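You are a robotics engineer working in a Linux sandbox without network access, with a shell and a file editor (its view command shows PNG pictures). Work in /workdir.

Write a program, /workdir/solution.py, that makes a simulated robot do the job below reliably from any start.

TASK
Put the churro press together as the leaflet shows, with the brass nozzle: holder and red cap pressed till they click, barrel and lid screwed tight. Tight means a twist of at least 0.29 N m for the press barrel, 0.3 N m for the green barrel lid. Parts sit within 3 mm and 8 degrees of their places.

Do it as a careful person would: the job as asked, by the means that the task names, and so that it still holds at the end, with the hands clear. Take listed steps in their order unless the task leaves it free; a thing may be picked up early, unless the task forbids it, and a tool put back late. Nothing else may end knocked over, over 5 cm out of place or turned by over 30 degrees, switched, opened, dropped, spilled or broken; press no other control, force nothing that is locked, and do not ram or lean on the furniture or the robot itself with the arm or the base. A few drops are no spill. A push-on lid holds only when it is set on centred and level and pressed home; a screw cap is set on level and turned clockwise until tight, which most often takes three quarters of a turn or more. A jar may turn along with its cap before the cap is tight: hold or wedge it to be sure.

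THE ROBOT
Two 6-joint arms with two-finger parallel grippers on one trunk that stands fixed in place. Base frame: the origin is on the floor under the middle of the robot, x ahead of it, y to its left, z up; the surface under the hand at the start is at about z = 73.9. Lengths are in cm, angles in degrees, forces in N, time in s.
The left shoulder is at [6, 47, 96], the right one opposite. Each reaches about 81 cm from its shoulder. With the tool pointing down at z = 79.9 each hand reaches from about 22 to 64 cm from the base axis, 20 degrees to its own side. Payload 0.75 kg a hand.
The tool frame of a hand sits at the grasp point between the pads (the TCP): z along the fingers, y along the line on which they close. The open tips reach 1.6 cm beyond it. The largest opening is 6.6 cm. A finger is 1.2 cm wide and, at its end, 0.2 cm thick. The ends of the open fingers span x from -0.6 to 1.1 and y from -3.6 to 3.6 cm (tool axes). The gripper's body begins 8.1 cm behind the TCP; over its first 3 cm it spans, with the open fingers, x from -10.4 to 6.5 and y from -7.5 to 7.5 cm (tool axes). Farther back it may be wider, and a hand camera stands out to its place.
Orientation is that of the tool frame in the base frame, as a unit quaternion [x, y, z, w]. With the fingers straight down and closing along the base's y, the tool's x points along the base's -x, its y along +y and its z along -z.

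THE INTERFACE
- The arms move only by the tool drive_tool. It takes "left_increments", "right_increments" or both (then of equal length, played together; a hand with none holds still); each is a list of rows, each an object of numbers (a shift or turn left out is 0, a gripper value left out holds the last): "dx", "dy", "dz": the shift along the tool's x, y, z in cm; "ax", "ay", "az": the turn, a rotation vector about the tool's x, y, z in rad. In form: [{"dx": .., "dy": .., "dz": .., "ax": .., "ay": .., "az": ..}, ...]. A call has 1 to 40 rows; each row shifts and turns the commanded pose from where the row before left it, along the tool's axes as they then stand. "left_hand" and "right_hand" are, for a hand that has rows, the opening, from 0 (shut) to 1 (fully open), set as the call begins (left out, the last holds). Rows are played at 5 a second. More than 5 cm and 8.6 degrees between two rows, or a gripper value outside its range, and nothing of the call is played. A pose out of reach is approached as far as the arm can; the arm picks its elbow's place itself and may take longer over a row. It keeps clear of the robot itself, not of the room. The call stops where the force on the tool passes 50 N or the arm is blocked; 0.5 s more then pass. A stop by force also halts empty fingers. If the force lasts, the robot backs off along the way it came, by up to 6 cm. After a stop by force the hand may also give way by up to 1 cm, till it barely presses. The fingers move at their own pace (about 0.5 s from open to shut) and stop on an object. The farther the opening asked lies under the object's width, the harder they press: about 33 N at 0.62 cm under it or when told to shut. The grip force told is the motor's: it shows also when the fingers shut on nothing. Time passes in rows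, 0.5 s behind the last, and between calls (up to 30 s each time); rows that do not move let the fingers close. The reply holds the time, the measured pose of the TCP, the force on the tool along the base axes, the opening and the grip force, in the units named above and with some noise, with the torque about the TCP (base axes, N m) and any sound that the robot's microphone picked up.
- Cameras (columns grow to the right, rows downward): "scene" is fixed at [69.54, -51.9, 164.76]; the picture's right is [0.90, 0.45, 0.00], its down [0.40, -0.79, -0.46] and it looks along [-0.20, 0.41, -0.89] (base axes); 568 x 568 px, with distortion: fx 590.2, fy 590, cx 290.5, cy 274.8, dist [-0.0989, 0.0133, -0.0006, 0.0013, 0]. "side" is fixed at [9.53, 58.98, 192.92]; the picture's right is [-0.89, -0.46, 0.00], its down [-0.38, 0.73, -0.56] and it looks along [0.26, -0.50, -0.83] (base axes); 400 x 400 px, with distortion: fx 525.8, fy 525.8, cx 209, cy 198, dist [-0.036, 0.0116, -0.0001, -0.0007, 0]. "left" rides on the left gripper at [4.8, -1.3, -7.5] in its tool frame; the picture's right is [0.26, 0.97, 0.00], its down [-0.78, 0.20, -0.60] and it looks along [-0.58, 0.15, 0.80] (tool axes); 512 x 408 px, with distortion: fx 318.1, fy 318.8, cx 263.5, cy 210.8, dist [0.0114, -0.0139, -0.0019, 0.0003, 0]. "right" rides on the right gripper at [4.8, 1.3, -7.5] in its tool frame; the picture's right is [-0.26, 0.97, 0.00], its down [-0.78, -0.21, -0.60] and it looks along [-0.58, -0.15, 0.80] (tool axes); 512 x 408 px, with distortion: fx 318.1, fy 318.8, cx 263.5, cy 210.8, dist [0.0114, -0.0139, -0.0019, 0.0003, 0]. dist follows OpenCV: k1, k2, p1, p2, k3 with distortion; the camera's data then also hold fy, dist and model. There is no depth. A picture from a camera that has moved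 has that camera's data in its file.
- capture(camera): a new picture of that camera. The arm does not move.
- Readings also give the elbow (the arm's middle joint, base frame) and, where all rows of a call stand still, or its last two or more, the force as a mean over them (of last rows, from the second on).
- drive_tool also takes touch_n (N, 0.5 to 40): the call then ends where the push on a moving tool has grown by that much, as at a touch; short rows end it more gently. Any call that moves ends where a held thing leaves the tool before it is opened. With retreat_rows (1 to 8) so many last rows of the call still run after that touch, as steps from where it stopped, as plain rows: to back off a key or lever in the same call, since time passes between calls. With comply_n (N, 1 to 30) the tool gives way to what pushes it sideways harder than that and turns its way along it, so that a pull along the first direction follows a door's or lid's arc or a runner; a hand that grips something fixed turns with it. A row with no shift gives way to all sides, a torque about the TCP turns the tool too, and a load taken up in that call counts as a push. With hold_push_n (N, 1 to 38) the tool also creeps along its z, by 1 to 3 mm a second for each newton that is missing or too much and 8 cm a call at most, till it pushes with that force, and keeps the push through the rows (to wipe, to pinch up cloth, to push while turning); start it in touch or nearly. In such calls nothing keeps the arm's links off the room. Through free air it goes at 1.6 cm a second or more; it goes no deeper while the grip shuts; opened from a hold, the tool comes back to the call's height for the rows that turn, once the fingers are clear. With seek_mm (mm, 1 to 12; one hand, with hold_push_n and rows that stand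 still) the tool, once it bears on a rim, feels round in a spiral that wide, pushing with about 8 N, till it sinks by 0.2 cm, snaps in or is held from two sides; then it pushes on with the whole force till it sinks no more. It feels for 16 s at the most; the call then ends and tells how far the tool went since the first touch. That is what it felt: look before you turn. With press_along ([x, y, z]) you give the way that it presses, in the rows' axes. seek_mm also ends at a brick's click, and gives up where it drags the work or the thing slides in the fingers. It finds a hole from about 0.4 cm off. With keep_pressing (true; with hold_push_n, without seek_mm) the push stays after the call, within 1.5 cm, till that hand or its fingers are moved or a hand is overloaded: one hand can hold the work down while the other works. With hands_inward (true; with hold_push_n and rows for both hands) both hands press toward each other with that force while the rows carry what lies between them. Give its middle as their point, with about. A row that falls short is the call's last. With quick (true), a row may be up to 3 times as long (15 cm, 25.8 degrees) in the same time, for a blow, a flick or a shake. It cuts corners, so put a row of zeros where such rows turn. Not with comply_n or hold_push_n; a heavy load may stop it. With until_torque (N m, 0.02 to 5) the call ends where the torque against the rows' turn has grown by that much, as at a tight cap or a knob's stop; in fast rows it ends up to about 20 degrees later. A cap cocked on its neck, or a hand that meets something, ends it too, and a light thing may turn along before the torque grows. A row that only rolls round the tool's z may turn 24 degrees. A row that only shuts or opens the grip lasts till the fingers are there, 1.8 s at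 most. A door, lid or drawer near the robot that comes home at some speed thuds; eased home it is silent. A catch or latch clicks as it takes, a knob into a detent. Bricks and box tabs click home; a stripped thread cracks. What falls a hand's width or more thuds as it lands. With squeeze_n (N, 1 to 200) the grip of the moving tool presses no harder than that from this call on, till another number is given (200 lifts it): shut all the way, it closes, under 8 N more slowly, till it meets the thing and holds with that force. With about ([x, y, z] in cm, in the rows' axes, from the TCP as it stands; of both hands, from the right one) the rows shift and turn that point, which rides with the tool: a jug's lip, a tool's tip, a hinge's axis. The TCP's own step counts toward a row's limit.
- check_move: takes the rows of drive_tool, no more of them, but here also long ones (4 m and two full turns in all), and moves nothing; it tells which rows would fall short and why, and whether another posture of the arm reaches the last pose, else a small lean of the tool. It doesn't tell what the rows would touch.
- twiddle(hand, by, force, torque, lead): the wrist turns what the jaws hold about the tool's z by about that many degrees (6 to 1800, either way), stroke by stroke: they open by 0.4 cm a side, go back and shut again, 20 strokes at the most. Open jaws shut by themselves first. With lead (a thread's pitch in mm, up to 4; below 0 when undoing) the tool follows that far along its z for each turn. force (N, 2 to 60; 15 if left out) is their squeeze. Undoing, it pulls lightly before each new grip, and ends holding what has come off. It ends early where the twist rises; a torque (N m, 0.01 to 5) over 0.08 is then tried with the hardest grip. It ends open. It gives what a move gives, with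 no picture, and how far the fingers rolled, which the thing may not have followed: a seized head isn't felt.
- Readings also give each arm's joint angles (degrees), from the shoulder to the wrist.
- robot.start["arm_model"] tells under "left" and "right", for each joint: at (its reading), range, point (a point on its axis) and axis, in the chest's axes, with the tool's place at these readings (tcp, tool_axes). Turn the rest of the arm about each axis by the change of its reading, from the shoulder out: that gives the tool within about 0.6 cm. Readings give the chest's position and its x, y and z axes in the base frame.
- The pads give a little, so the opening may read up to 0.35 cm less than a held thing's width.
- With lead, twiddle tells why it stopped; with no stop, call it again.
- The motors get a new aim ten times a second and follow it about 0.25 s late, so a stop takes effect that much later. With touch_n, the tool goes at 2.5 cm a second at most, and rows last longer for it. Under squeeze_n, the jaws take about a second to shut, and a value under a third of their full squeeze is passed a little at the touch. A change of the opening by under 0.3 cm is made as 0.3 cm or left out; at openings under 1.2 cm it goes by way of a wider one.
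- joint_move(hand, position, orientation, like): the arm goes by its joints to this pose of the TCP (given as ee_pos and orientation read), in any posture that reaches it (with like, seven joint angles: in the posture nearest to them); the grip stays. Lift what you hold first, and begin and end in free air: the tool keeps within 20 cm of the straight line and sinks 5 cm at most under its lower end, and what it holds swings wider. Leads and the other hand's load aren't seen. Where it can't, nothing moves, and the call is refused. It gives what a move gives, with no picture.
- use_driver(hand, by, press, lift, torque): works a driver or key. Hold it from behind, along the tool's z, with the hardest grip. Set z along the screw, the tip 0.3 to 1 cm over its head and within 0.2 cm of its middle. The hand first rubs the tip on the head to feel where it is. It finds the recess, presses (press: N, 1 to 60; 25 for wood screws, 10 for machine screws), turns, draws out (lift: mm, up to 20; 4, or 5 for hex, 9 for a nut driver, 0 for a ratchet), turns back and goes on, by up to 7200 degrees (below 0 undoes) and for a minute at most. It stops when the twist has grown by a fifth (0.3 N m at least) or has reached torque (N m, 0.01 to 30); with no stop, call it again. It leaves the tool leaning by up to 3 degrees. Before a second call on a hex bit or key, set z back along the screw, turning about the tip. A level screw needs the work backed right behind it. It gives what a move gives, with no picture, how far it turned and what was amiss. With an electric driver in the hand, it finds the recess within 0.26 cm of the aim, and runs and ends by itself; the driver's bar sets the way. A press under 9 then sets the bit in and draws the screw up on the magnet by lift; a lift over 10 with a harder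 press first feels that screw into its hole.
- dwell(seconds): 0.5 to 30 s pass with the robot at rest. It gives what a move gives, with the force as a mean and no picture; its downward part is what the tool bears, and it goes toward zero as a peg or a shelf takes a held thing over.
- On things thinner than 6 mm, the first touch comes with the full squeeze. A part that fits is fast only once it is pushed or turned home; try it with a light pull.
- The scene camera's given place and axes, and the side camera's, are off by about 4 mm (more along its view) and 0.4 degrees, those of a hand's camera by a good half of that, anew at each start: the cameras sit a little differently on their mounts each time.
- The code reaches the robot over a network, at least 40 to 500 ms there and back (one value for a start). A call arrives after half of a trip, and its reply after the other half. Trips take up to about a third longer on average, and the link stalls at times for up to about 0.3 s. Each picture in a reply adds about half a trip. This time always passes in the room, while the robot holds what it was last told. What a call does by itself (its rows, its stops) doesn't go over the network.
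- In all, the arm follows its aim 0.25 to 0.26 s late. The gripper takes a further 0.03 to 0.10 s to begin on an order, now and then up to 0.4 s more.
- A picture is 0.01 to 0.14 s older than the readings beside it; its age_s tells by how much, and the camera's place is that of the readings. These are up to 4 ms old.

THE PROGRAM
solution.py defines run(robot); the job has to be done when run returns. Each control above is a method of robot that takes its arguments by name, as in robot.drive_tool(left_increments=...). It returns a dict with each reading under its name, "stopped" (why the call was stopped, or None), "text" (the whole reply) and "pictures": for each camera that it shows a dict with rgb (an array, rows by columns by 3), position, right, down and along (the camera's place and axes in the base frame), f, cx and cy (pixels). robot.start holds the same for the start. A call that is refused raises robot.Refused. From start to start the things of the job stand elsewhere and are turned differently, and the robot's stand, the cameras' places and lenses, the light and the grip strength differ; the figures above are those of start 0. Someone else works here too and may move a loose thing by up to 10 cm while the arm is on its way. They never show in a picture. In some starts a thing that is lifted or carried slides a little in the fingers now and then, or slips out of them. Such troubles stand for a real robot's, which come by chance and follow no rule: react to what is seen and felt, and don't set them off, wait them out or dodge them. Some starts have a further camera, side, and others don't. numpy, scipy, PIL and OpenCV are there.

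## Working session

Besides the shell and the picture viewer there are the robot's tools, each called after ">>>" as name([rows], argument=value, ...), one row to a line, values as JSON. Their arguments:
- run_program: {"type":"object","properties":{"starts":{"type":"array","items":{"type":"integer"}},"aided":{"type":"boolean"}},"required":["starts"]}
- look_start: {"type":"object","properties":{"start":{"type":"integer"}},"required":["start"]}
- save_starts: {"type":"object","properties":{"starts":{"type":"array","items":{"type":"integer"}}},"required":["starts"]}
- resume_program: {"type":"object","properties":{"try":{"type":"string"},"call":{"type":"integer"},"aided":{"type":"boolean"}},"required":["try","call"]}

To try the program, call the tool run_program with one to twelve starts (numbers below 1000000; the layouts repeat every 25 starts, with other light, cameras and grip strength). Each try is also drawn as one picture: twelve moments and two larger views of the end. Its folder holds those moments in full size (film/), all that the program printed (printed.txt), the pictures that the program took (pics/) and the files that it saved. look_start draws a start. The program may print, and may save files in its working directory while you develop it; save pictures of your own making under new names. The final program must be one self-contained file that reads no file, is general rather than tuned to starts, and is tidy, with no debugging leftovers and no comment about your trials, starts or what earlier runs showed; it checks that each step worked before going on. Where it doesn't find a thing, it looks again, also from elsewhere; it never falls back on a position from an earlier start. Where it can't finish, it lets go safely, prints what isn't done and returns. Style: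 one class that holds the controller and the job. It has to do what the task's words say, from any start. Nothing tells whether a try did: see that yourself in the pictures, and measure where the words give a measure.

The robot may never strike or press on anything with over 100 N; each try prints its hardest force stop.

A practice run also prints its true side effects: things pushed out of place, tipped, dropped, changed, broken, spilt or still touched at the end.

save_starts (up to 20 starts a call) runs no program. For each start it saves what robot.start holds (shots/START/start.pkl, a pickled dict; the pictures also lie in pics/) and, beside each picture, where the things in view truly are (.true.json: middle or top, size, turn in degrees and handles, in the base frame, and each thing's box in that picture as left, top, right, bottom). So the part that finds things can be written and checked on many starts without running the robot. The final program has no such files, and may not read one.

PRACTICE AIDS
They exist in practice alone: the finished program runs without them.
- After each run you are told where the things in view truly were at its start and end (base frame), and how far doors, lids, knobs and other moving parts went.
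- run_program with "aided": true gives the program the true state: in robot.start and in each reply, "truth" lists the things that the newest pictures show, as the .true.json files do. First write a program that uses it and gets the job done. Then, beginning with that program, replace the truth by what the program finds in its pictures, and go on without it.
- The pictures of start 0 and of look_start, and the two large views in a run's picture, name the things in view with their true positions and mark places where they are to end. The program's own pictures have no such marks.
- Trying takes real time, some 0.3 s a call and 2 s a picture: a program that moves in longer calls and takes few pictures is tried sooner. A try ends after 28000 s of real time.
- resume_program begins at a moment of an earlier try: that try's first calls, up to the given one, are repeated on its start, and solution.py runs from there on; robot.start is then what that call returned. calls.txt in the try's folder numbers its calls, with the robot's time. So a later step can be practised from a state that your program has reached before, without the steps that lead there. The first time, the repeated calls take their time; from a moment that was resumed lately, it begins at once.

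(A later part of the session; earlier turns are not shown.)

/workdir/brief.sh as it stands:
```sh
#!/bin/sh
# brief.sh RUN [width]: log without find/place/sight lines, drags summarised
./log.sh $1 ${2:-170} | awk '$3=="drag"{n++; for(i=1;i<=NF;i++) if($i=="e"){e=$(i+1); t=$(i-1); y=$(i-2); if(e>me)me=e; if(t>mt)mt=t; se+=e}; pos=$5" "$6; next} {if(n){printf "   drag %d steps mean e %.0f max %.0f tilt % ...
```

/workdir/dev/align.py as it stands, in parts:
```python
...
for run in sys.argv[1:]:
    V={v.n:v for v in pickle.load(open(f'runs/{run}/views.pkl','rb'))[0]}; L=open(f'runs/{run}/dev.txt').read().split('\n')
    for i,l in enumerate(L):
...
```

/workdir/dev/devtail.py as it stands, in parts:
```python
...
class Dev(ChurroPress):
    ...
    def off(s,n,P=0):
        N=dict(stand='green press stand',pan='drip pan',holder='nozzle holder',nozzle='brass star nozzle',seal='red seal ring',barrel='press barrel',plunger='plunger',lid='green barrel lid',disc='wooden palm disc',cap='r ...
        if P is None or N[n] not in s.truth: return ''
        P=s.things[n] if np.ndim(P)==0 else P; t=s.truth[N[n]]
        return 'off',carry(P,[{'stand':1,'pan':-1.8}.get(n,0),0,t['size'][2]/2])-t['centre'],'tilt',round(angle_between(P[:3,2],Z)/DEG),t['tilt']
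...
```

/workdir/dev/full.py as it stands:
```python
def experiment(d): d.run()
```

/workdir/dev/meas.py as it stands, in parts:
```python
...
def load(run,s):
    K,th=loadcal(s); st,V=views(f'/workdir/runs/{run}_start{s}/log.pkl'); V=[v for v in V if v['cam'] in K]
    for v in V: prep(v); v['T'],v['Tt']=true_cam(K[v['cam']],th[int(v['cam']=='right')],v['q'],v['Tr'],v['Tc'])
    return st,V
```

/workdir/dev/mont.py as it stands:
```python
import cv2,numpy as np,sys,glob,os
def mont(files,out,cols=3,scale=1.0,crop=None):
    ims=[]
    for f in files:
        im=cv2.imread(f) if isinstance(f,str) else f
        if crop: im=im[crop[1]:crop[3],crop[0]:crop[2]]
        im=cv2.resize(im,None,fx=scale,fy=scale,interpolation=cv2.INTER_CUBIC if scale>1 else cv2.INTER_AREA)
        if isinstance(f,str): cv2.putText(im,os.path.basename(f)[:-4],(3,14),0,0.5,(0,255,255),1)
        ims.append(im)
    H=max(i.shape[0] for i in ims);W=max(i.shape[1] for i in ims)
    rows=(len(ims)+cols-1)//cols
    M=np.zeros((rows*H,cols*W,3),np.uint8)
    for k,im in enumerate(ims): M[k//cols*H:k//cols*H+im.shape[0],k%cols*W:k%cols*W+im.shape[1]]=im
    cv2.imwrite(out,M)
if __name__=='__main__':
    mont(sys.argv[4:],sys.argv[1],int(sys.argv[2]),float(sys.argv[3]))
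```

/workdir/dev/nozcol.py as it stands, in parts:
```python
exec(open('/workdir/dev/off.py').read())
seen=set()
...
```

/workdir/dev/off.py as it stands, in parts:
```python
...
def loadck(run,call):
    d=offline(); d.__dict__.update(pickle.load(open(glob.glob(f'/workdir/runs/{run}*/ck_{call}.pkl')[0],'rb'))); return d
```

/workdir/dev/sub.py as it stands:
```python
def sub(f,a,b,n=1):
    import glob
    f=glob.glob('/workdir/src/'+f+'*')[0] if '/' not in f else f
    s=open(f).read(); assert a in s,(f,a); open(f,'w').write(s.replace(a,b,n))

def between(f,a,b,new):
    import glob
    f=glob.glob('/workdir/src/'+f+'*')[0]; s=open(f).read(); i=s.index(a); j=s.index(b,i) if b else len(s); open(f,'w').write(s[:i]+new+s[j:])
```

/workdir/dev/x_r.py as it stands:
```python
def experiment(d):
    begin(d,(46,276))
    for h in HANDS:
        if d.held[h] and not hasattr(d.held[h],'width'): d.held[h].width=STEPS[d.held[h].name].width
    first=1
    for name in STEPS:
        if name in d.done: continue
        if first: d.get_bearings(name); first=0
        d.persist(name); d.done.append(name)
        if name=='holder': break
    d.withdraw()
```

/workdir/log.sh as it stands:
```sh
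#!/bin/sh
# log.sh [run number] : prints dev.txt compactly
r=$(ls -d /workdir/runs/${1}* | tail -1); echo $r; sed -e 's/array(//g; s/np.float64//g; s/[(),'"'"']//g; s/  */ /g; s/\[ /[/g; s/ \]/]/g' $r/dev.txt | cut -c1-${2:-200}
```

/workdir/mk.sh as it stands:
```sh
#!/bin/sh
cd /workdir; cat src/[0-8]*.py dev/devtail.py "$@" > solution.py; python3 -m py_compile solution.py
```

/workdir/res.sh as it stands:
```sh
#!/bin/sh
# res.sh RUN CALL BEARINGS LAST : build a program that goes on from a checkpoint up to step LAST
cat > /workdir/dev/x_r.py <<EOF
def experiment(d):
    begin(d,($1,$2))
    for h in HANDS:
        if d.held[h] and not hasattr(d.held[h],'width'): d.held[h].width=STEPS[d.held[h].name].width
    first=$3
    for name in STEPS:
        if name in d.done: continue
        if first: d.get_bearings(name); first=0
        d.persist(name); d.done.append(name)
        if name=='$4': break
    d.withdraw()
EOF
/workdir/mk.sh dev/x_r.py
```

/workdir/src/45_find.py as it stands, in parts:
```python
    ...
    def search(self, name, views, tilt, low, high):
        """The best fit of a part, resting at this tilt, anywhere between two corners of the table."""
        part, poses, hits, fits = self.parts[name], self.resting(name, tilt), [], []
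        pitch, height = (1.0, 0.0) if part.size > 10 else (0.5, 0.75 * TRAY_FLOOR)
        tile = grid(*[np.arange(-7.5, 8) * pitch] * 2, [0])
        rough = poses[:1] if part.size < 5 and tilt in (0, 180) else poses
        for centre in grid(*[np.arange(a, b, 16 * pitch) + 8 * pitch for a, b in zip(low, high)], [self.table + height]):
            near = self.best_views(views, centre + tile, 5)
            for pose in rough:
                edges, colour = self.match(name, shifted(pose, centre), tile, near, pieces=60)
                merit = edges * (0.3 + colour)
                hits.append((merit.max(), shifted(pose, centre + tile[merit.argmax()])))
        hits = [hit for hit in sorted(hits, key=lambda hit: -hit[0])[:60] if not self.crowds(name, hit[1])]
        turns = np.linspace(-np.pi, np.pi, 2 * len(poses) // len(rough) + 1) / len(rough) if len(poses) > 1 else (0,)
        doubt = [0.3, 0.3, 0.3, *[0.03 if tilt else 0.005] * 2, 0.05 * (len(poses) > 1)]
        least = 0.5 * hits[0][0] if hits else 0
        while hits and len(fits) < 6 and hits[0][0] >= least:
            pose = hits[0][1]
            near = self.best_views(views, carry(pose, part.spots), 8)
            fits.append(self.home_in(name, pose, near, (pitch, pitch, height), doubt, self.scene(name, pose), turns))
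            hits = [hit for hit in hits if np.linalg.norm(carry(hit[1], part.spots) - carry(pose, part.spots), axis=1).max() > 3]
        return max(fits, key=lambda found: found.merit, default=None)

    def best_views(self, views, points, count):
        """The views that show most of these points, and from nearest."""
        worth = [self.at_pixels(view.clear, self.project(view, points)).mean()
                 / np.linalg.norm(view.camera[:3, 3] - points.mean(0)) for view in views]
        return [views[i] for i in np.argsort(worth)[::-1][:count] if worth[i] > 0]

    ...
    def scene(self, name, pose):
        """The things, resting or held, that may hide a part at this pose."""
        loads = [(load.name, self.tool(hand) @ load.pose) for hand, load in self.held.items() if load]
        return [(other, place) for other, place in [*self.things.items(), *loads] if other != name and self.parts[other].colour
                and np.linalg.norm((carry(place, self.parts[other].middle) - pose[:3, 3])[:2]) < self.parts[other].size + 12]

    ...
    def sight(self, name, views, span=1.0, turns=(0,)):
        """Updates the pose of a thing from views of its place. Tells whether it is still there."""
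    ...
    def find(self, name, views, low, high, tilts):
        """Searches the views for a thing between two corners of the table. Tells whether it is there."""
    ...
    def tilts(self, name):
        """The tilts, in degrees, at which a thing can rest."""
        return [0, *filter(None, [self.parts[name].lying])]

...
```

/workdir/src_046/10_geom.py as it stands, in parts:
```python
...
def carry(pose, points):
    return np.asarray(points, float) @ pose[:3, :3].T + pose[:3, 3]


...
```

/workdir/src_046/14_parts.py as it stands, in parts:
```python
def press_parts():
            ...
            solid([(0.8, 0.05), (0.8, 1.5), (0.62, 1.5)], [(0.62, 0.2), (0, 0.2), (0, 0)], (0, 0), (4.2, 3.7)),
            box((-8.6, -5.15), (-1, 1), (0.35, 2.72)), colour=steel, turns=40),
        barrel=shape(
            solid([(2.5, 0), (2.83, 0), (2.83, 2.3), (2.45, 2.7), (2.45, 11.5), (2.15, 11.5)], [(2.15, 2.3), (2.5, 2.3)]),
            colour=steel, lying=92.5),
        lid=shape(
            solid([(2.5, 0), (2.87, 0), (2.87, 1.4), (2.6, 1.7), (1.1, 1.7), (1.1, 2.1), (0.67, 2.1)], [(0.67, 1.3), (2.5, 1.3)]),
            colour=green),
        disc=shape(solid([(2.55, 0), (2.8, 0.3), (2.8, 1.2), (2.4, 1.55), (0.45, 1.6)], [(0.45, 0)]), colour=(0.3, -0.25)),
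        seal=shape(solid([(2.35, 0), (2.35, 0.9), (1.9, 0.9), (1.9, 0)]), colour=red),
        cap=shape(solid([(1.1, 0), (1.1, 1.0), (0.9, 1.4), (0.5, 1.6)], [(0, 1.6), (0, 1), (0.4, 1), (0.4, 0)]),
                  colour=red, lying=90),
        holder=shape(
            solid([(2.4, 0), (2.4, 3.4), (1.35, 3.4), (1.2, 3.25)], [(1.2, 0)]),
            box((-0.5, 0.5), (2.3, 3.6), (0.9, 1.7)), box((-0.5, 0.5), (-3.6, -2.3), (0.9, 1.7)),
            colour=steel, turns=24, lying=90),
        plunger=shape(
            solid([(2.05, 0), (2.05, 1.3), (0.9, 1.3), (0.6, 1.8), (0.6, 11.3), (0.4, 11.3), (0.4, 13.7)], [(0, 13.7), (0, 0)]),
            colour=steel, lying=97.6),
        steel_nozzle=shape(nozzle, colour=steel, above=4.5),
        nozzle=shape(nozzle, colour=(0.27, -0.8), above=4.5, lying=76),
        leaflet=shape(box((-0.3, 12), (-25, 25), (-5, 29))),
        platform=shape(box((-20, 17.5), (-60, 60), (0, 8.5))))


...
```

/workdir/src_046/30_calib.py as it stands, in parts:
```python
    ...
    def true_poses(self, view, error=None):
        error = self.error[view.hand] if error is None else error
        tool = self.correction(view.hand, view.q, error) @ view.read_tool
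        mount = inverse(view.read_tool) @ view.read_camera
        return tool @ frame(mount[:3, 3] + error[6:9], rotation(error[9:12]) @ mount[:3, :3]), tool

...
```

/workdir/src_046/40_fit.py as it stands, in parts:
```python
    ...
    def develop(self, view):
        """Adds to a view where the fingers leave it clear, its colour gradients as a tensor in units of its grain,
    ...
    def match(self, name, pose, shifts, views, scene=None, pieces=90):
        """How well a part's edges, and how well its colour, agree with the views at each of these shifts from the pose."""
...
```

```bash
cd /workdir && python3 - <<'E'
exec(open('/workdir/dev/sub.py').read())
sub('14','colour=(0.27, -0.8)','colour=(0.27, -0.68)')
sub('14','colour=(0.3, -0.25)','colour=(0.25, -0.22)')
sub('45','*[0.03 if tilt else 0.005] * 2','*[0.04 if tilt or name == "nozzle" else 0.005] * 2')
E
cat > /tmp/t.py <<'E'
exec(open('/workdir/dev/off.py').read())
for run,ck in (('052_start99',48),('046_start94',98),('046_start98',None),('040_start70',None),('046_start78',163)):
    ck=ck or min(int(f.split('_')[-1][:-4]) for f in glob.glob(f'runs/{run}/ck_*'))
    d=loadck(run,ck); V,M=pickle.load(open(f'runs/{run}/views.pkl','rb')); V=V[:21]
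    for v in V: v.camera,v.tool=d.true_poses(v); d.develop(v)
    for views in (V[:18],V[18:])[:1+(ck==48)]:
        d.things.pop('nozzle',0); print(run,d.find('nozzle',views,[35,10],[67,50],d.tilts('nozzle')))
        if 'nozzle' in d.things:
            near=d.best_views(views,carry(d.things['nozzle'],d.parts['nozzle'].spots),8); print([(v.n,round(float(d.match('nozzle',d.things['nozzle'],np.zeros((1,3)),[v],d.scene('nozzle',d.things['nozzle']))[0][0]),2)) for v in near]); d.sight('nozzle',near)
E
python3 /tmp/t.py
```

```text
find nozzle [0.27 0.42] [0.15 0.33] 
052_start99 True
[(12, 0.25), (16, 0.25), (20, 0.2), (10, 0.16), (14, 0.2), (35, 0.16), (33, 0.16), (29, 0.11)]
sight nozzle 0.42 0.28 0.66 [-0.01  0.02 -0.  ] 
find nozzle [0.18 0.44] [0.13 0.29] 
052_start99 True
[(44, 0.15), (46, 0.17)]
sight nozzle 0.45 0.2 0.62 [-0.07  0.07  0.01] 
find nozzle [0.35 0.37] [0.23 0.19] 
046_start94 True
[(16, 0.19), (10, 0.3), (14, 0.22), (18, 0.25), (12, 0.21), (22, 0.18), (35, 0.13), (37, 0.13)]
sight nozzle 0.37 0.32 0.85 [ 0.01  0.02 -0.01] 
find nozzle [0.47 0.51] [0.19 0.25] 
046_start98 True
[(16, 0.31), (10, 0.31), (14, 0.24), (18, 0.31), (12, 0.23), (22, 0.23), (35, 0.18), (37, 0.13)]
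sight nozzle 0.51 0.39 0.91 [-0.04 -0.02  0.01] 
find nozzle [0.31 0.42] [0.17 0.29] 
040_start70 True
[(12, 0.24), (20, 0.23), (37, 0.21), (10, 0.12), (35, 0.18), (33, 0.14), (16, 0.12), (29, 0.11)]
sight nozzle 0.42 0.27 0.89 [-0.08 -0.04  0.01] 
find nozzle [0.49 0.56] [0.23 0.27] 
046_start78 True
[(14, 0.35), (22, 0.31), (12, 0.24), (18, 0.26), (37, 0.25), (35, 0.25), (31, 0.14), (39, 0.25)]
sight nozzle 0.57 0.42 0.86 [-0.02  0.01  0.  ] 
```

```bash
cd /workdir && ./res.sh 46 276 1 holder
```

```text
(no output)
```

>>> resume_program(try="046_start80", call=276, aided=true)

```text
start 80: the program ran to its end; ended at 1003 s after 146 calls; force stops 0; side effects: none; picture: runs/053_start80/film.png
truly, at the start (base frame, cm): green press stand middle [55.0, -1.7, 78.7], turned -87.0 degrees; drip pan middle [50.9, 30.0, 76.4], turned -91.0 degrees; brass star nozzle middle [40.5, 13.1, 77.3], turned -24.0 degrees; red seal ring middle [42.4, 25.0, 75.4], turned -91.0 degrees; plunger middle [61.5, -24.4, 81.8], turned -84.0 degrees; wooden palm disc middle [64.0, -32.5, 75.8], turned 164.0 degrees; nozzle holder middle [50.5, -18.4, 76.7], turned 34.0 degrees; press barrel middle [60.6, -15.5, 80.7], turned -84.0 degrees; green barrel lid middle [53.5, -37.0, 76.0], turned 88.0 degrees; red end cap middle [42.6, -25.5, 75.2], turned -167.0 degrees; plain steel nozzle middle [46.1, 16.7, 77.5], turned -91.0 degrees; plunger tray middle [56.1, -25.5, 75.0], turned -84.0 degrees; nozzle tray middle [49.2, 23.2, 76.7], turned -91.0 degrees; red napkin middle [67.9, -52.9, 76.9], its own corners [[59.0, -47.5, 74.5], [60.8, -57.7, 74.5], [68.8, -62.4, 72.2], [78.0, -44.1, 74.5]], 29% lying open
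truly, at the end (base frame, cm): green press stand middle [31.0, -2.3, 78.7], turned -90.0 degrees; drip pan middle [27.1, -2.3, 77.4], turned -91.0 degrees; brass star nozzle middle [40.5, 13.1, 77.3], turned -24.0 degrees; red seal ring middle [42.4, 25.0, 75.4], turned -91.0 degrees; plunger middle [61.5, -24.4, 81.8], turned -84.0 degrees; wooden palm disc middle [64.0, -32.5, 75.8], turned 164.0 degrees; nozzle holder middle [30.0, -2.3, 82.9], turned 89.0 degrees; press barrel middle [60.6, -15.5, 80.7], turned -84.0 degrees; green barrel lid middle [53.5, -37.0, 76.0], turned 88.0 degrees; red end cap middle [42.6, -25.5, 75.2], turned -167.0 degrees; plain steel nozzle middle [46.1, 16.7, 77.5], turned -91.0 degrees; nozzle tray middle [49.2, 23.2, 76.7], turned -91.0 degrees; plunger tray middle [56.1, -25.5, 75.0], turned -84.0 degrees; small teal t-shirt middle [57.7, 50.3, 78.2], its own corners (two of the hem, then the upper outer ends) [[51.1, 49.5, 74.9], [55.7, 50.3, 74.9], [61.9, 41.8, 75.6], [52.4, 54.8, 74.9]], the middle of its top edge [67.0, 49.1, 74.9], 18% lying open; white washing tub middle [57.6, 49.6, 76.9], turned -84.0 degrees
```

```bash
cd /workdir && ./brief.sh 053 | head -40
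```

```text
/workdir/runs/053_start80
[339 840s] lean holder 0.44 0.58 10.68
[339 840s] inspect holder 3 0.58 0.6 [0.21 0.37 0.6] [4.67 9.54] true [0.1 0.2 7.45] 181.0 10
[352 876s] CHECKPOINT holder
[358 889s] TAKE holder right 10.0 6.6 1.25
[366 905s] width 4.71 32.4 [0.01 0.07 -0.06]
[368 907s] load holder 0.55 0.54 [0.01 0.04 0.03] [-0.3 1.89 0.45] off [-0.06 -0.38 0.01] tilt 13 12
[371 910s] load holder 0.54 0.54 [0.01 -0.02 0.02] [0.06 0.02 0.22] off [-0.05 -0.38 0.05] tilt 0 1
[371 910s] lineup 0.6 270 [-0.05 -0.06]
[383 926s] lower -0.13 believed [-0.02 -0.03 7.64] [0.07 -0.07] [-0.8 -1.4 2.4] true [0. 0. 7.75] 180.0 1
[394 950s] lean holder 0.61 0.62 3.4
[394 950s] inspect holder 3 0.61 0.64 [0.18 0.05 0.85] [2.4 1.54] true [0.1 0.1 7.75] 179.0 4
[410 975s] >> drive_tool {} [heard: snap]
[410 975s] push right 28 [0.18 0.05 0.3] [0.4 3.8 20.8] [-0.01 0.05 0.04]
[419 994s] lean holder 0.65 0.65 1.57
[419 994s] inspect holder 3 0.65 0.63 [-0.05 -0.02 -0.04] [-1.37 0.79] true [0. 0. 6.85] 179.0 0
```

```bash
cd /workdir && ./mk.sh dev/full.py
```

```text
(no output)
```

>>> run_program(starts=[117,118,121,124,116], aided=true)

```text
start 117: the program ran to its end; ended at 1775 s after 1017 calls; force stops 0; side effects: none; picture: runs/054_start117/film.png
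truly, at the start (base frame, cm): green press stand middle [48.7, 6.1, 79.0], turned -84.0 degrees; drip pan middle [49.6, 37.4, 76.7], turned -91.0 degrees; brass star nozzle middle [54.0, 18.8, 77.6], turned -155.0 degrees; red seal ring middle [41.0, 32.4, 75.7], turned -91.0 degrees; plunger middle [56.1, -18.1, 82.1], turned -79.0 degrees; wooden palm disc middle [56.4, -26.3, 76.1], turned -31.0 degrees; nozzle holder middle [45.1, -9.8, 77.0], turned 89.0 degrees; press barrel middle [56.6, -10.7, 77.9], turned -138.0 degrees; green barrel lid middle [45.6, -20.0, 76.3], turned -79.0 degrees; red end cap middle [39.1, -26.7, 75.5], turned 87.0 degrees; plain steel nozzle middle [44.7, 24.2, 77.8], turned -91.0 degrees; nozzle tray middle [47.8, 30.6, 77.0], turned -91.0 degrees; plunger tray middle [51.1, -19.4, 75.3], turned -79.0 degrees
truly, at the end (base frame, cm): green press stand middle [29.1, -0.4, 79.0], turned -117.0 degrees; drip pan middle [25.7, 1.2, 77.7], turned -116.0 degrees; brass star nozzle middle [28.2, -0.1, 83.4], turned 178.0 degrees; red seal ring middle [28.2, 0.0, 85.3], turned -74.0 degrees; plunger middle [28.2, 0.0, 92.6], turned -56.0 degrees; wooden palm disc middle [28.2, 0.0, 97.7], turned 1.0 degrees; nozzle holder middle [28.2, 0.0, 83.2], turned 62.0 degrees; press barrel middle [28.2, 0.0, 89.4], turned 117.0 degrees; green barrel lid middle [28.2, 0.0, 95.0], turned -67.0 degrees; red end cap middle [28.2, 0.0, 99.4], turned 135.0 degrees; plain steel nozzle middle [44.7, 24.2, 77.8], turned -91.0 degrees; nozzle tray middle [47.8, 30.6, 77.0], turned -91.0 degrees; plunger tray middle [51.1, -19.4, 75.3], turned -79.0 degrees; red napkin middle [60.5, -47.4, 77.2], its own corners [[51.9, -41.3, 74.7], [53.0, -51.7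, 74.7], [60.7, -57.0, 72.5], [71.2, -39.4, 74.8]], 29% lying open
truly, parts that move: front door latch bolt slides from 0 (shut) to 13 (open) mm: -0 at the start, -0 to -0 on the way, -0 at the end
Setback with the plunger: the right arm stopped in row 6 (right hand): the held thing left the tool; the commanded pose is now the measured one.

start 118: the program ran to its end; ended at 1488 s after 950 calls; force stops 0; side effects: none; picture: runs/054_start118/film.png
truly, at the start (base frame, cm): green press stand middle [45.2, -0.8, 79.0], turned 97.0 degrees; drip pan middle [52.9, 30.1, 76.7], turned -86.0 degrees; brass star nozzle middle [43.8, 14.9, 77.6], turned -170.0 degrees; red seal ring middle [44.8, 24.4, 75.7], turned -86.0 degrees; plunger middle [63.6, -24.4, 82.1], turned 133.0 degrees; wooden palm disc middle [57.5, -37.3, 76.1], turned 119.0 degrees; nozzle holder middle [50.7, -19.0, 77.0], turned 8.0 degrees; press barrel middle [60.4, -16.4, 81.0], turned -85.0 degrees; green barrel lid middle [50.2, -26.2, 76.3], turned -85.0 degrees; red end cap middle [44.2, -36.0, 75.5], turned -111.0 degrees; plain steel nozzle middle [49.2, 16.5, 77.8], turned -86.0 degrees; nozzle tray middle [51.7, 23.2, 77.0], turned -86.0 degrees; plunger tray middle [55.7, -26.3, 75.3], turned -85.0 degrees
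truly, at the end (base frame, cm): green press stand middle [30.2, -2.8, 79.0], turned 91.0 degrees; drip pan middle [34.0, -2.7, 77.7], turned 91.0 degrees; brass star nozzle middle [31.2, -2.9, 83.4], turned 157.0 degrees; red seal ring middle [31.2, -2.9, 85.3], turned -78.0 degrees; plunger middle [31.2, -2.8, 92.6], turned -180.0 degrees; wooden palm disc middle [31.2, -2.8, 97.7], turned -133.0 degrees; nozzle holder middle [31.2, -2.8, 83.2], turned 89.0 degrees; press barrel middle [31.2, -2.8, 89.4], turned 178.0 degrees; green barrel lid middle [31.2, -2.8, 95.0], turned -62.0 degrees; red end cap middle [31.2, -2.8, 99.4], turned -50.0 degrees; plain steel nozzle middle [49.2, 16.5, 77.8], turned -86.0 degrees; nozzle tray middle [51.7, 23.2, 77.0], turned -86.0 degrees; plunger tray middle [55.7, -26.3, 75.3], turned -85.0 degrees; small teal t-shirt middle [59.2, 49.5, 78.5], its own corners (two of the hem, then the upper outer ends) [[52.6, 48.8, 75.2], [57.2, 49.5, 75.2], [63.2, 40.9, 75.9], [54.0, 54.1, 75.2]], the middle of its top edge [68.4, 48.0, 75.2], 18% lying open

start 121: the program ran to its end; ended at 2126 s after 1101 calls; force stops 0; side effects: none; picture: runs/054_start121/film.png
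truly, at the start (base frame, cm): green press stand middle [54.2, 2.9, 79.2], turned -94.0 degrees; drip pan middle [52.0, 35.7, 76.9], turned -90.0 degrees; brass star nozzle middle [38.0, 17.3, 77.2], turned 141.0 degrees; red seal ring middle [43.5, 30.7, 75.9], turned -90.0 degrees; plunger middle [52.7, -21.6, 82.3], turned 93.0 degrees; wooden palm disc middle [55.2, -30.9, 76.3], turned -131.0 degrees; nozzle holder middle [44.7, -11.0, 77.2], turned -90.0 degrees; press barrel middle [56.0, -14.3, 78.2], turned -56.0 degrees; green barrel lid middle [43.8, -21.7, 76.5], turned -7.0 degrees; red end cap middle [37.8, -33.8, 75.7], turned -171.0 degrees; plunger tray middle [50.2, -20.5, 75.5], turned -90.0 degrees; plain steel nozzle middle [47.3, 22.5, 78.0], turned -90.0 degrees; nozzle tray middle [50.3, 29.0, 77.2], turned -90.0 degrees
truly, at the end (base frame, cm): green press stand middle [29.9, -2.7, 79.2], turned -90.0 degrees; drip pan middle [26.1, -2.6, 77.9], turned -91.0 degrees; brass star nozzle middle [28.9, -2.7, 83.6], turned 110.0 degrees; red seal ring middle [29.0, -2.7, 85.5], turned -81.0 degrees; plunger middle [28.9, -2.7, 92.8], turned 131.0 degrees; wooden palm disc middle [28.9, -2.7, 97.9], turned -135.0 degrees; nozzle holder middle [28.9, -2.7, 83.4], turned -91.0 degrees; press barrel middle [28.9, -2.7, 89.6], turned -155.0 degrees; green barrel lid middle [28.9, -2.7, 95.2], turned 4.0 degrees; red end cap middle [28.9, -2.7, 99.6], turned -126.0 degrees; plain steel nozzle middle [47.3, 22.5, 78.0], turned -90.0 degrees; nozzle tray middle [50.3, 28.9, 77.2], turned -90.0 degrees; plunger tray middle [50.2, -20.5, 75.5], turned -90.0 degrees; red napkin middle [59.0, -49.0, 77.4], its own corners [[50.7, -42.7, 75.0], [51.4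, -53.1, 75.0], [58.9, -58.6, 72.7], [70.0, -41.4, 75.0]], 29% lying open
truly, parts that move: front door knob turns from 0 (shut) to 55 (open) degrees: -0 at the start, -0 to -0 on the way, -0 at the end; front door latch bolt slides from 0 (shut) to 13 (open) mm: -0 at the start, -0 to -0 on the way, -0 at the end
Setback with the pan: the pan doesn't sit in its place.
Setback with the barrel: the right arm stopped in row 6 (right hand): the held thing left the tool; the commanded pose is now the measured one.

start 124: the program ran to its end; ended at 1444 s after 962 calls; force stops 0; side effects: none; picture: runs/054_start124/film.png
truly, at the start (base frame, cm): green press stand middle [51.9, 10.7, 78.0], turned -100.0 degrees; drip pan middle [58.9, 40.2, 75.6], turned -98.0 degrees; brass star nozzle middle [64.0, 21.9, 76.6], turned -44.0 degrees; red seal ring middle [49.7, 36.4, 74.7], turned -98.0 degrees; plunger middle [56.1, -16.7, 81.1], turned -93.0 degrees; wooden palm disc middle [53.5, -28.3, 75.0], turned -142.0 degrees; nozzle holder middle [45.6, -7.2, 75.9], turned -93.0 degrees; press barrel middle [56.6, -7.8, 80.0], turned -93.0 degrees; green barrel lid middle [45.1, -16.2, 75.3], turned -93.0 degrees; red end cap middle [42.3, -25.5, 75.0], turned 47.0 degrees; plunger tray middle [50.6, -17.0, 74.2], turned -93.0 degrees; red napkin middle [56.2, -44.9, 76.1], its own corners [[48.6, -37.7, 73.7], [48.2, -48.2, 73.7], [55.0, -54.5, 71.5], [68.0, -38.6, 73.7]], 29% lying open; plain steel nozzle middle [52.3, 27.7, 76.8], turned -98.0 degrees
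truly, at the end (base frame, cm): green press stand middle [30.7, -1.9, 78.0], turned -88.0 degrees; drip pan middle [26.9, -2.0, 76.6], turned -88.0 degrees; brass star nozzle middle [29.8, -2.0, 82.4], turned -118.0 degrees; red seal ring middle [29.8, -2.0, 84.3], turned -98.0 degrees; plunger middle [29.7, -2.0, 91.6], turned -62.0 degrees; wooden palm disc middle [29.7, -2.0, 96.7], turned -143.0 degrees; nozzle holder middle [29.7, -2.0, 82.1], turned -89.0 degrees; press barrel middle [29.7, -2.0, 88.3], turned 174.0 degrees; green barrel lid middle [29.7, -2.0, 93.9], turned -68.0 degrees; red end cap middle [29.7, -2.0, 98.4], turned 78.0 degrees; plain steel nozzle middle [52.3, 27.7, 76.8], turned -98.0 degrees; red napkin middle [56.2, -44.9, 76.1], its own corners [[48.6, -37.7, 73.7], [48.2, -48.2, 73.7], [55.0, -54.5, 71.5], [68.0, -38.6, 73.7]], 29% lying open; nozzle tray middle [56.2, 33.7, 75.9], turned -98.0 degrees; plunger tray middle [50.6, -17.0, 74.2], turned -93.0 degrees
truly, parts that move: front door knob turns from 0 (shut) to 55 (open) degrees: -0 at the start, -0 to -0 on the way, -0 at the end; front door latch bolt slides from 0 (shut) to 13 (open) mm: -0 at the start, -0 to -0 on the way, -0 at the end

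start 116: the program ran to its end; ended at 1811 s after 1046 calls; force stops 0; side effects: none; picture: runs/054_start116/film.png
truly, at the start (base frame, cm): green press stand middle [56.4, -1.5, 77.5], turned -85.0 degrees; drip pan middle [57.9, 30.3, 75.1], turned -90.0 degrees; brass star nozzle middle [60.0, 22.4, 76.1], turned -89.0 degrees; red seal ring middle [49.4, 25.2, 74.2], turned -90.0 degrees; plunger middle [64.0, -24.5, 80.6], turned -125.0 degrees; wooden palm disc middle [62.5, -32.1, 74.5], turned -104.0 degrees; nozzle holder middle [50.8, -17.1, 75.4], turned -91.0 degrees; press barrel middle [61.8, -17.2, 79.5], turned -91.0 degrees; green barrel lid middle [52.1, -26.7, 74.8], turned -125.0 degrees; red end cap middle [46.7, -33.8, 74.5], turned 109.0 degrees; plain steel nozzle middle [53.3, 17.0, 76.3], turned -90.0 degrees; plunger tray middle [56.2, -26.7, 73.7], turned -91.0 degrees; nozzle tray middle [56.3, 23.5, 75.4], turned -90.0 degrees
truly, at the end (base frame, cm): green press stand middle [29.9, -2.8, 77.5], turned -90.0 degrees; drip pan middle [26.0, -2.8, 76.1], turned -91.0 degrees; brass star nozzle middle [28.9, -2.7, 81.9], turned -119.0 degrees; red seal ring middle [28.9, -2.7, 83.8], turned -89.0 degrees; plunger middle [28.8, -2.8, 91.1], turned -97.0 degrees; wooden palm disc middle [28.8, -2.8, 96.1], turned -60.0 degrees; nozzle holder middle [28.9, -2.8, 81.6], turned -91.0 degrees; press barrel middle [28.9, -2.8, 87.8], turned 174.0 degrees; green barrel lid middle [28.9, -2.8, 93.4], turned -94.0 degrees; red end cap middle [28.8, -2.8, 97.8], turned -176.0 degrees; plain steel nozzle middle [53.3, 17.0, 76.3], turned -90.0 degrees; plunger tray middle [56.2, -26.7, 73.7], turned -91.0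 degrees; nozzle tray middle [56.3, 23.5, 75.4], turned -90.0 degrees
Setback with the pan: the pan doesn't go in.
```

```bash
cd /workdir; for s in 121 116; do ./brief.sh 054_start$s | sed -n '/CHECKPOINT pan/,/CHECKPOINT holder/p' | cut -c1-140; done; for s in 117 118 121 124 116; do ./log.sh 054_start$s | grep -E "stroke|push|standturn|inspect seal" | cut -c1-170; done
```

```text
[99 225s] CHECKPOINT pan
[104 233s] TAKE pan left 0.0 3.9 0.65
[110 244s] width 2.09 30.9 [-0. 0.04 0.01]
[112 246s] load pan 0.67 0.66 [-0.16 0.03 -0.01] [-0.05 -0.78 -0.66] off [-0.3 -0.28 0.03] tilt 1 0
[115 252s] load pan 0.55 0.54 [0.17 -0.1 0.05] [0.08 0.49 0.47] off [-0.38 -0.2 0.2] tilt 1 1
[125 268s] pan -0.45 0.25 6 believed [-1.82 -0.51 2.35] [0.14 6.02] true [-1.8 -0.12 3.05] 0.0 10
[127 270s] pan 0.45 0.25 6 believed [-1.71 0.33 2.55] [-0.13 6.24] true [-1.76 0.68 3.25] 0.0 10
[129 272s] pan 0.45 0.1 0 believed [-1.85 0.11 2.04] [-0.46 0.36] true [-1.83 0.28 2.75] 0.0 9
[131 274s] pan 0 -0.15 0 believed [-1.83 -0.06 1.53] [0.01 0.15] true [-1.81 -0.02 2.25] 0.0 8
[144 302s] lean pan 0.7 0.71 4.47
[144 302s] inspect pan 3 0.7 0.65 [0.11 -0.04 0.54] [-3.93 0.79] true [-0.81 -0.05 1.95] 0.0 4
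[144 302s] SETBACK the pan doesnt sit in its place
[204 481s] lean pan 0.69 0.69 4.36
[204 481s] inspect pan 3 0.69 0.64 [0.12 -0.06 0.58] [-3.95 0.72] true [-0.81 -0.05 1.95] 0.0 4
[204 481s] CHECKPOINT pan
[209 486s] TAKE pan left 0.0 3.9 2.31
[215 498s] width 2.09 31.2 [-0.01 0.09 -0.08]
[217 500s] load pan 0.35 0.48 [-0.07 -0.03 -0.23] [-0.16 -5.11 -0.33] off [-0.44 -0.25 0.33] tilt 5 4
[219 500s] load pan 0.51 0.48 [0. -0.02 0.] [-0.18 0.08 0.24] off [-0.44 -0.27 0.32] tilt 5 4
[227 511s] pan -0.45 0.25 6 believed [-1.77 -0.29 2.4] [0.1 5.9] true [-1.81 -0.02 2.15] 0.0 6
[229 513s] pan 0.45 0.25 6 believed [-1.89 -0.07 2.5] [-0.12 6.61] true [-2.02 0.16 2.25] 0.0 7
[231 516s] pan 0.45 0.1 0 believed [-1.86 -0.04 1.97] [-0.5 0.81] true [-1.92 0.07 1.75] 0.0 1
[233 518s] pan 0 -0.15 0 believed [-1.71 -0.21 1.89] [-0.37 0.47] true [-1.8 -0.12 1.65] 0.0 0
[246 545s] lean pan 0.67 0.67 0.45
[246 545s] inspect pan 3 0.67 0.63 [-0. -0.1 0.1] [-0.01 0.43] true [-1. -0.17 1.65] 0.0 0
[255 564s] width left 1.36 [32.54 2.06] [28.4 -2.5] [0.06 -0.06 -1.]
   drag 11 steps mean e 11 max 14 tilt 0 yaw -89 to [30.87 -0.91
[293 638s] lean pan 0.68 0.68 0.44
[293 638s] inspect pan 3 0.68 0.69 [-0.1 -0.01 0.08] [-0. -0.32] true [-1. 0.1 1.65] -1.0 0
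[293 638s] CHECKPOINT holder
[104 215s] CHECKPOINT pan
[106 220s] place nozzle 0.0 0
[109 222s] TAKE pan left 0.0 3.9 0.89
[117 236s] width 2.09 32.4 [0.01 0. -0.02]
[119 238s] load pan 0.52 0.57 [-0.06 0.09 0.08] [-0.09 -0.78 -0.73] off [0.3 0.4 -0.31] tilt 1 0
[122 245s] load pan 0.54 0.54 [0.02 0.07 0.01] [-0.03 0.14 -0.86] off [0.31 0.36 -0.15] tilt 0 1
[129 257s] pan -0.45 0.25 6 believed [-1.71 -0.39 2.34] [0.2 5.74] true [-1.81 -0.32 2.35] -2.0 6
[131 259s] pan 0.45 0.25 6 believed [-1.77 0.17 2.56] [0.04 6.43] true [-1.8 0.28 2.55] -2.0 7
[133 261s] pan 0.45 0.1 0 believed [-1.8 0.17 2.12] [-0.34 0.5] true [-1.9 0.08 2.25] -2.0 1
[135 263s] pan 0 -0.15 0 believed [-1.62 -0.4 2.2] [-0.37 0.72] true [-1.71 -0.42 2.35] -2.0 2
[140 268s] pan -0.6 0.25 6 believed [-1.81 -0.59 2.24] [-0.02 5.75] true [-1.91 -0.52 2.35] -2.0 7
[142 271s] pan 0.6 0.25 6 believed [-1.8 0.17 2.62] [-0.03 6.54] true [-1.9 0.28 2.75] -3.0 7
[144 273s] pan 0.6 0.1 0 believed [-1.96 0.15 2.05] [-0.21 0.61] true [-2.1 0.19 2.15] -3.0 2
[146 275s] pan 0 -0.15 0 believed [-1.73 -0.28 2.18] [-0.03 0.48] true [-1.81 -0.32 2.35] -2.0 2
[151 281s] pan -0.75 0.25 6 believed [-1.74 -0.73 2.29] [-0.02 6.32] true [-1.81 -0.62 2.45] -2.0 7
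[153 283s] pan 0.75 0.25 6 believed [-1.88 0.2 2.71] [0. 6.99] true [-2. 0.28 2.85] -3.0 8
[155 285s] pan 0.75 0.1 0 believed [-2.03 0.17 2.04] [-0.08 0.83] true [-2.1 0.19 2.15] -3.0 2
[157 287s] pan 0 -0.15 0 believed [-1.77 -0.27 2.17] [-0.25 0.73] true [-1.91 -0.32 2.35] -2.0 2
[158 289s] SETBACK the pan doesnt go in
[161 294s] load pan 0.46 0.55 [-0.06 0.06 -0.21] [-0.23 -2.09 -0.28] off [0.29 0.37 -0.25] tilt 2 2
[163 301s] load pan 0.54 0.55 [-0. 0. -0.01] [-0.06 -0.07 -0.42] off [0.42 0.27 -0.15] tilt 0 1
[226 470s] CHECKPOINT pan
[231 477s] TAKE pan left 0.0 3.9 0.88
[237 487s] width 2.09 32.9 [-0.02 -0.04 0.07]
[239 489s] load pan 0.48 0.52 [-0.01 -0.03 0.] [-0.34 -0.38 0.3] off [0.21 0.27 -0.1] tilt 1 0
[242 495s] load pan 0.43 0.49 [-0.05 0.05 0.17] [0.24 -0.13 -0.4] off [0.37 0.37 -0.16] tilt 1 1
[248 506s] pan -0.45 0.25 6 believed [-1.8 -0.47 2.53] [0.15 6.29] true [-1.91 -0.42 2.55] 0.0 6
[250 508s] pan 0.45 0.25 6 believed [-1.64 0.21 2.62] [-0.12 6.75] true [-1.79 0.38 2.65] 0.0 7
[252 510s] pan 0.45 0.1 0 believed [-1.71 0.19 2.09] [-0.01 0.68] true [-1.8 0.18 2.15] -1.0 1
[254 512s] pan 0 -0.15 0 believed [-1.65 0.02 1.7] [0.06 -0.01] true [-1.7 -0.02 1.75] -1.0 1
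[267 539s] lean pan 0.57 0.58 2.79
[267 539s] inspect pan 3 0.57 0.61 [0.04 -0.02 0.19] [-1.4 0.16] true [-1. -0.03 1.55] 0.0 0
[277 562s] width right 1.32 [32.21 -2.41] [29.6 -2.5] [0. 0. -1.]
   drag 6 steps mean e 9 max 12 tilt 0 yaw -90 to [32.21 -4.61
[309 621s] lean pan 0.59 0.59 1.87
[309 621s] inspect pan 3 0.59 0.61 [-0.12 -0.06 0.2] [-1.27 -0.63] true [-1.1 0. 1.55] -1.0 0
[309 621s] CHECKPOINT holder
[253 477s] push right 28 [0.02 -0.06 0.16] [1.6 3.7 24.7] [-0.2 0.05 0.16]
[340 635s] inspect seal 3 0.72 0.71 [0.07 0.02 -0.05] [0.73 -1.71] true [0.1 -0.12 10.2] 44.0 0
[422 780s] stroke 0.09 28 [0.03 0.06 0.05 0.03 0.07 0.05 0.05 0.07 -0.02 0.06 0.06 0.09] [0.04 -0.03 0.2] true [0. -0.02 9.5] 62.0 0 -91.0
[458 834s] stroke 0.11 27 [0.08 0.02 0.01 0.02 0. 0.03 0.05 0.03 0. 0.03 0.07 0.] [0.03 -0.04 0.17] true [0. -0.02 9.3] 130.0 0 -91.0
[495 888s] stroke 0.1 29 [0.04 0.03 0.07 0.06 0.1 0.08 0.09 0.07 0.04 0.04 0.04 0.06] [0.03 0.02 0.2] true [0. -0.02 9.2] 193.0 0 -91.0
[533 944s] stroke 0.08 28 [0.04 0.05 0.1 0.09 0.11 0.1 0.04 0.07 0.07 0.07 0.06 0.07] [0.03 -0.04 0.21] true [0. -0.02 9.] 261.0 0 -91.0
[556 976s] stroke 0.11 14 [0.09 0.16 0.22 0.14 0.27 0.33 0.39 0.4 0.35 0.49 0.59 0.44] [-0.06 -0.02 0.03] true [-0.02 -0.03 9.] 239.0 0 -103.0
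[560 982s] standturn -1.18 -13.47 -13.0
[783 1411s] stroke 0.09 28 [0.07 0.05 0.04 0.06 0.06 0.07 0.08 0.06 0.07 0.04 0.03 0.03] [0.02 0.03 0.17] true [-0.02 -0.05 19.7] 121.0 0 -104.0
[818 1464s] stroke 0.11 27 [0.05 0.02 0.03 0.02 0.03 0.07 0.05 0.08 0.05 -0.02 0.05 0.04] [0.01 0.02 0.21] true [-0.04 0.05 19.6] 189.0 0 -104.0
[855 1519s] stroke 0.1 27 [0.05 0.08 0.07 0.06 0.05 0.02 0.03 -0. 0.06 0.02 0.06 0.03] [0.03 0.02 0.13] true [-0.02 -0.05 19.4] 257.0 0 -104.0
[896 1574s] stroke 0.12 33 [0.3 0.32 0.3 0.34 0.36 0.39 0.4 0.39 0.48 0.42 0.5 0.64] [0.02 -0.1 0.2] true [0.02 -0.05 19.3] 50.0 0 -117.0
[900 1579s] standturn -13.99 -26.94 -27.0
[1005 1750s] push right 28 [0.01 0.19 0.12] [3.2 8.8 29.9] [-0.35 0. -0.06]
[273 485s] push right 16 [0.07 0.08 -0.01] [-1.3 -2.5 12.9] [-0.07 0.02 0.]
[364 637s] inspect seal 3 0.68 0.78 [0.03 -0.05 -0.11] [0.93 -0.98] true [0. 0.02 10.2] -168.0 0
[449 755s] stroke 0.1 27 [0.02 0.02 0.03 -0.02 0.03 0.02 0.04 0.04 0.04 0.01 0.02 0.03] [-0.02 0.1 0.18] true [-0. -0.08 9.5] -78.0 0 91.0
[488 807s] stroke 0.1 27 [0.03 0.04 0.05 0.03 0.03 0.07 0.05 0.03 0.02 0.06 0.07 0.01] [-0.03 0.07 0.16] true [-0. -0.08 9.3] -11.0 0 91.0
[523 856s] stroke 0.11 27 [0. 0. 0.03 0.03 0.03 0.04 0.06 0.08 0.03 0. 0.04 0.04] [0.01 0.05 0.21] true [-0. -0.08 9.2] 57.0 0 91.0
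[558 905s] stroke 0.1 27 [0.03 0.03 -0. 0.04 0.03 0.03 -0. 0.06 -0. 0.02 0.05 0.01] [-0.01 0.01 0.18] true [0. 0.02 9.] -235.0 0 91.0
[574 930s] stroke 0.1 6 [0. 0.04 0.05 0.03 0.45 0.7] [-0. 0.02 -0.04] true [-0. -0.08 9.] -265.0 0 91.0
[578 934s] standturn -179.13 -178.92 181.0
[720 1151s] stroke 0.09 27 [0.04 0.07 0.05 0.03 0.04 0.06 0.09 0.06 0.08 0.06 0.06 0.04] [-0.08 0.08 0.17] true [-0. -0.08 19.7] -78.0 0 91.0
[756 1202s] stroke 0.09 27 [0.03 0.03 0.08 0.05 0.05 0.04 0.03 0.05 0.05 0.05 0.07 0.03] [-0.05 0.03 0.16] true [-0. -0.08 19.6] -10.0 0 91.0
[793 1252s] stroke 0.08 27 [0.04 0.08 0.02 0.06 0.06 0.05 0.05 0.04 0.03 0.09 0.07 0.05] [-0.08 0.05 0.14] true [-0. -0.08 19.4] 57.0 0 91.0
[830 1299s] stroke 0.1 29 [0.14 0.19 0.24 0.24 0.32 0.33 0.32 0.35 0.33 0.45 0.64 0.87] [-0.09 0.03 -0.02] true [0. 0.02 19.3] -153.0 0 91.0
[834 1304s] standturn -178.92 -178.99 181.0
[938 1464s] push right 24 [0.03 0.18 -0.03] [-4.6 -8. 17.6] [-0.04 -0.08 0.]
[347 725s] push right 16 [0.03 0.02 0.08] [0.9 3.9 11.9] [-0.14 -0.02 -0.02]
[441 904s] inspect seal 3 0.75 0.75 [0.11 -0.15 -0.04] [0.92 -1.63] true [0.1 -0.1 10.2] 10.0 0
[608 1285s] stroke 0.1 27 [0.05 0.06 0.07 0.07 0.05 0. 0.02 0.06 0.02 0.03 0.03 0.06] [-0.03 -0.02 0.15] true [0. 0. 9.5] 128.0 0 -90.0
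[643 1342s] stroke 0.1 27 [0.08 0.04 0.06 0.04 0.05 0.05 0.07 0.08 0.07 0.05 0.06 0.02] [0.02 0.07 0.11] true [0. 0. 9.3] 196.0 0 -90.0
[679 1400s] stroke 0.08 28 [0.06 0.12 0.05 0.06 0.09 0.05 0.11 0.07 0.07 0.08 0.1 0.05] [-0. -0.06 0.1] true [0. 0. 9.2] 260.0 0 -90.0
[714 1458s] stroke 0.1 27 [0.05 0.03 0.01 0.08 0.07 0. 0.06 0.05 0.05 0. 0.05 0.05] [0.01 -0.01 0.27] true [0. 0. 9.] -32.0 0 -90.0
[728 1483s] stroke 0.11 5 [0. 0.06 0.02 0.04 0.71] [-0.04 0.02 -0.01] true [0. 0. 9.] -57.0 0 -90.0
[732 1489s] standturn 0.15 0.11 0.0
[867 1732s] stroke 0.11 27 [0.04 0.07 0.04 0.08 0. 0. 0. 0.02 0.03 0.02 0.03 0.02] [-0.02 0.04 0.25] true [0. 0. 19.8] 169.0 0 -90.0
[902 1790s] stroke 0.1 27 [0.04 0.07 -0.02 0.02 0.02 0.05 0.03 0.02 0.03 0.03 0.04 0.08] [-0.03 -0.04 0.2] true [0. 0. 19.6] 237.0 0 -90.0
[937 1846s] stroke 0.1 27 [0.05 0.05 0.02 0.04 0.02 0.06 0.03 0.01 0.05 0.04 0.01 0.03] [-0.03 -0.02 0.21] true [0.1 0.1 19.4] -56.0 0 -90.0
[975 1903s] stroke 0.09 30 [0.21 0.24 0.28 0.28 0.31 0.35 0.36 0.33 0.38 0.58 0.65 0.85] [-0.09 0.01 0.03] true [0. 0. 19.3] 94.0 0 -90.0
[979 1908s] standturn 0.11 -0.12 0.0
[1089 2100s] push right 36 [-0.01 0.14 0.15] [1.9 3. 32.2] [-0.36 0.14 -0.01]
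[277 452s] push right 28 [0.06 -0.05 0.06] [0.6 2.5 23.5] [-0.21 0.01 -0.09]
[374 626s] inspect seal 3 0.66 0.71 [0.1 -0.06 -0.07] [0.28 0.14] true [0.1 -0.05 10.2] -11.0 0
[455 737s] stroke 0.1 27 [0.04 0.08 0.09 0.04 0.08 0.05 0.07 0.08 0.03 0.06 0.03 0.02] [0.01 -0.03 0.19] true [-0. -0.05 9.4] 93.0 0 -87.0
[491 785s] stroke 0.07 28 [0.08 0.07 0.05 0.11 0.08 0.05 0.11 0.12 0.05 0.07 0.1 0.05] [-0.01 0.02 0.28] true [-0. -0.05 9.3] 158.0 0 -87.0
[533 838s] stroke 0.09 27 [0.04 0.05 0.08 0.04 0.05 0.04 0.09 0.05 0.09 0.1 0.04 0.08] [-0.06 0.05 0.22] true [0. 0.05 9.1] 225.0 0 -87.0
[568 885s] stroke 0.1 27 [0.03 0.06 0.02 0.05 0.02 0.05 -0.01 0.06 0.04 0.04 0.06 0.03] [-0.05 -0.01 0.21] true [-0. -0.05 8.9] -68.0 0 -87.0
[584 908s] stroke 0.08 8 [0. 0.08 0.09 0.16 0.16 0.26 0.51 0.75] [-0.02 0.01 -0.04] true [-0. -0.05 8.9] -93.0 0 -87.0
[588 912s] standturn 1.78 1.3 3.0
[731 1123s] stroke 0.08 27 [0.03 0.07 0.1 0.04 0.07 0.04 0.07 0.05 0.08 0.09 0.1 0.02] [-0.02 0.04 0.19] true [0. 0.05 19.7] 92.0 0 -87.0
[772 1175s] stroke 0.1 27 [0.07 0.08 0.05 0.06 0.04 0.04 0.07 0.07 0.03 0.09 0.05 0.06] [0.07 -0.04 0.13] true [-0.1 -0.04 19.5] 160.0 1 -87.0
[808 1223s] stroke 0.09 27 [0.05 0.06 0.07 0.09 0.05 0.08 0.01 0.06 0.05 0.06 0.08 0.02] [0.07 -0.02 0.08] true [-0.1 -0.06 19.4] 228.0 1 -88.0
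[845 1268s] stroke 0.09 28 [0.07 0.23 0.24 0.26 0.32 0.34 0.32 0.35 0.35 0.36 0.49 0.8] [0.05 0.01 0.11] true [-0. -0.07 19.2] 20.0 0 -88.0
[849 1273s] standturn 1.3 1.2 2.0
[950 1422s] push right 16 [0.02 0.03 0.03] [-0.5 -1.9 14.4] [-0.19 0.04 -0.01]
[371 711s] push right 44 [0.08 0.04 0.01] [-3. -6.1 37.1] [-0.01 0.03 -0.03]
[466 884s] inspect seal 3 0.63 0.69 [-0.05 0.07 0.01] [1.52 -0.68] true [-0.1 0. 10.2] 3.0 0
[550 1015s] stroke 0.1 27 [0.04 0.07 0.03 0.06 0.05 0.05 0.07 0.08 0.08 0.06 0.07 0.02] [0.04 -0.07 0.26] true [0. 0. 9.4] 96.0 0 -90.0
[585 1069s] stroke 0.11 27 [0.05 0.06 0.07 0.06 0.02 0.06 0.1 0.02 0.06 0.06 0.08 0.02] [-0.03 -0.06 0.16] true [0. 0. 9.3] 162.0 0 -90.0
[624 1127s] stroke 0.08 30 [0.07 0.08 0.01 0.13 0.07 0.1 0.05 0.08 0.06 0.08 0.08 0.02] [0.01 0.03 0.15] true [0. 0. 9.1] 222.0 0 -90.0
[662 1184s] stroke 0.1 27 [0.03 0.02 0.03 0.01 0.05 0.07 0.07 0.09 0.1 0.05 0.06 0.05] [0. 0.07 0.17] true [0. 0. 8.9] -69.0 0 -90.0
[677 1209s] stroke 0.1 7 [0. 0.02 0.05 0.23 0.36 0.53 0.75] [-0.07 -0.02 -0.04] true [0. 0. 8.9] 269.0 0 -90.0
[681 1214s] standturn -0.34 0.31 0.0
[822 1450s] stroke 0.1 28 [0.08 0.05 0.06 0.05 0.05 0.05 0.12 0.08 0.05 0.07 0.06 0.02] [-0.01 0.08 0.21] true [0. 0. 19.7] 61.0 0 -90.0
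[859 1506s] stroke 0.08 29 [0.07 0.04 0.06 0.12 0.03 0.09 0.11 0.11 0.13 0.05 0.1 0.09] [0.02 0.04 0.13] true [0. 0. 19.5] 124.0 0 -90.0
[895 1560s] stroke 0.08 28 [0.08 0.06 0.08 0.08 0.07 0.11 0.1 0.04 0.08 0.07 0.09 0.04] [0.04 0. 0.23] true [0. 0. 19.3] 188.0 0 -90.0
[928 1609s] stroke 0.11 25 [0.04 0.06 0.08 0.21 0.29 0.29 0.37 0.43 0.45 0.54 0.51 0.57] [0.02 -0.04 0.14] true [0. 0. 19.2] -4.0 0 -90.0
[932 1614s] standturn 0.31 0.49 0.0
[1034 1787s] push right 28 [0.1 0.03 -0.02] [4.1 6.2 27.5] [-0.15 0.16 0.]
```

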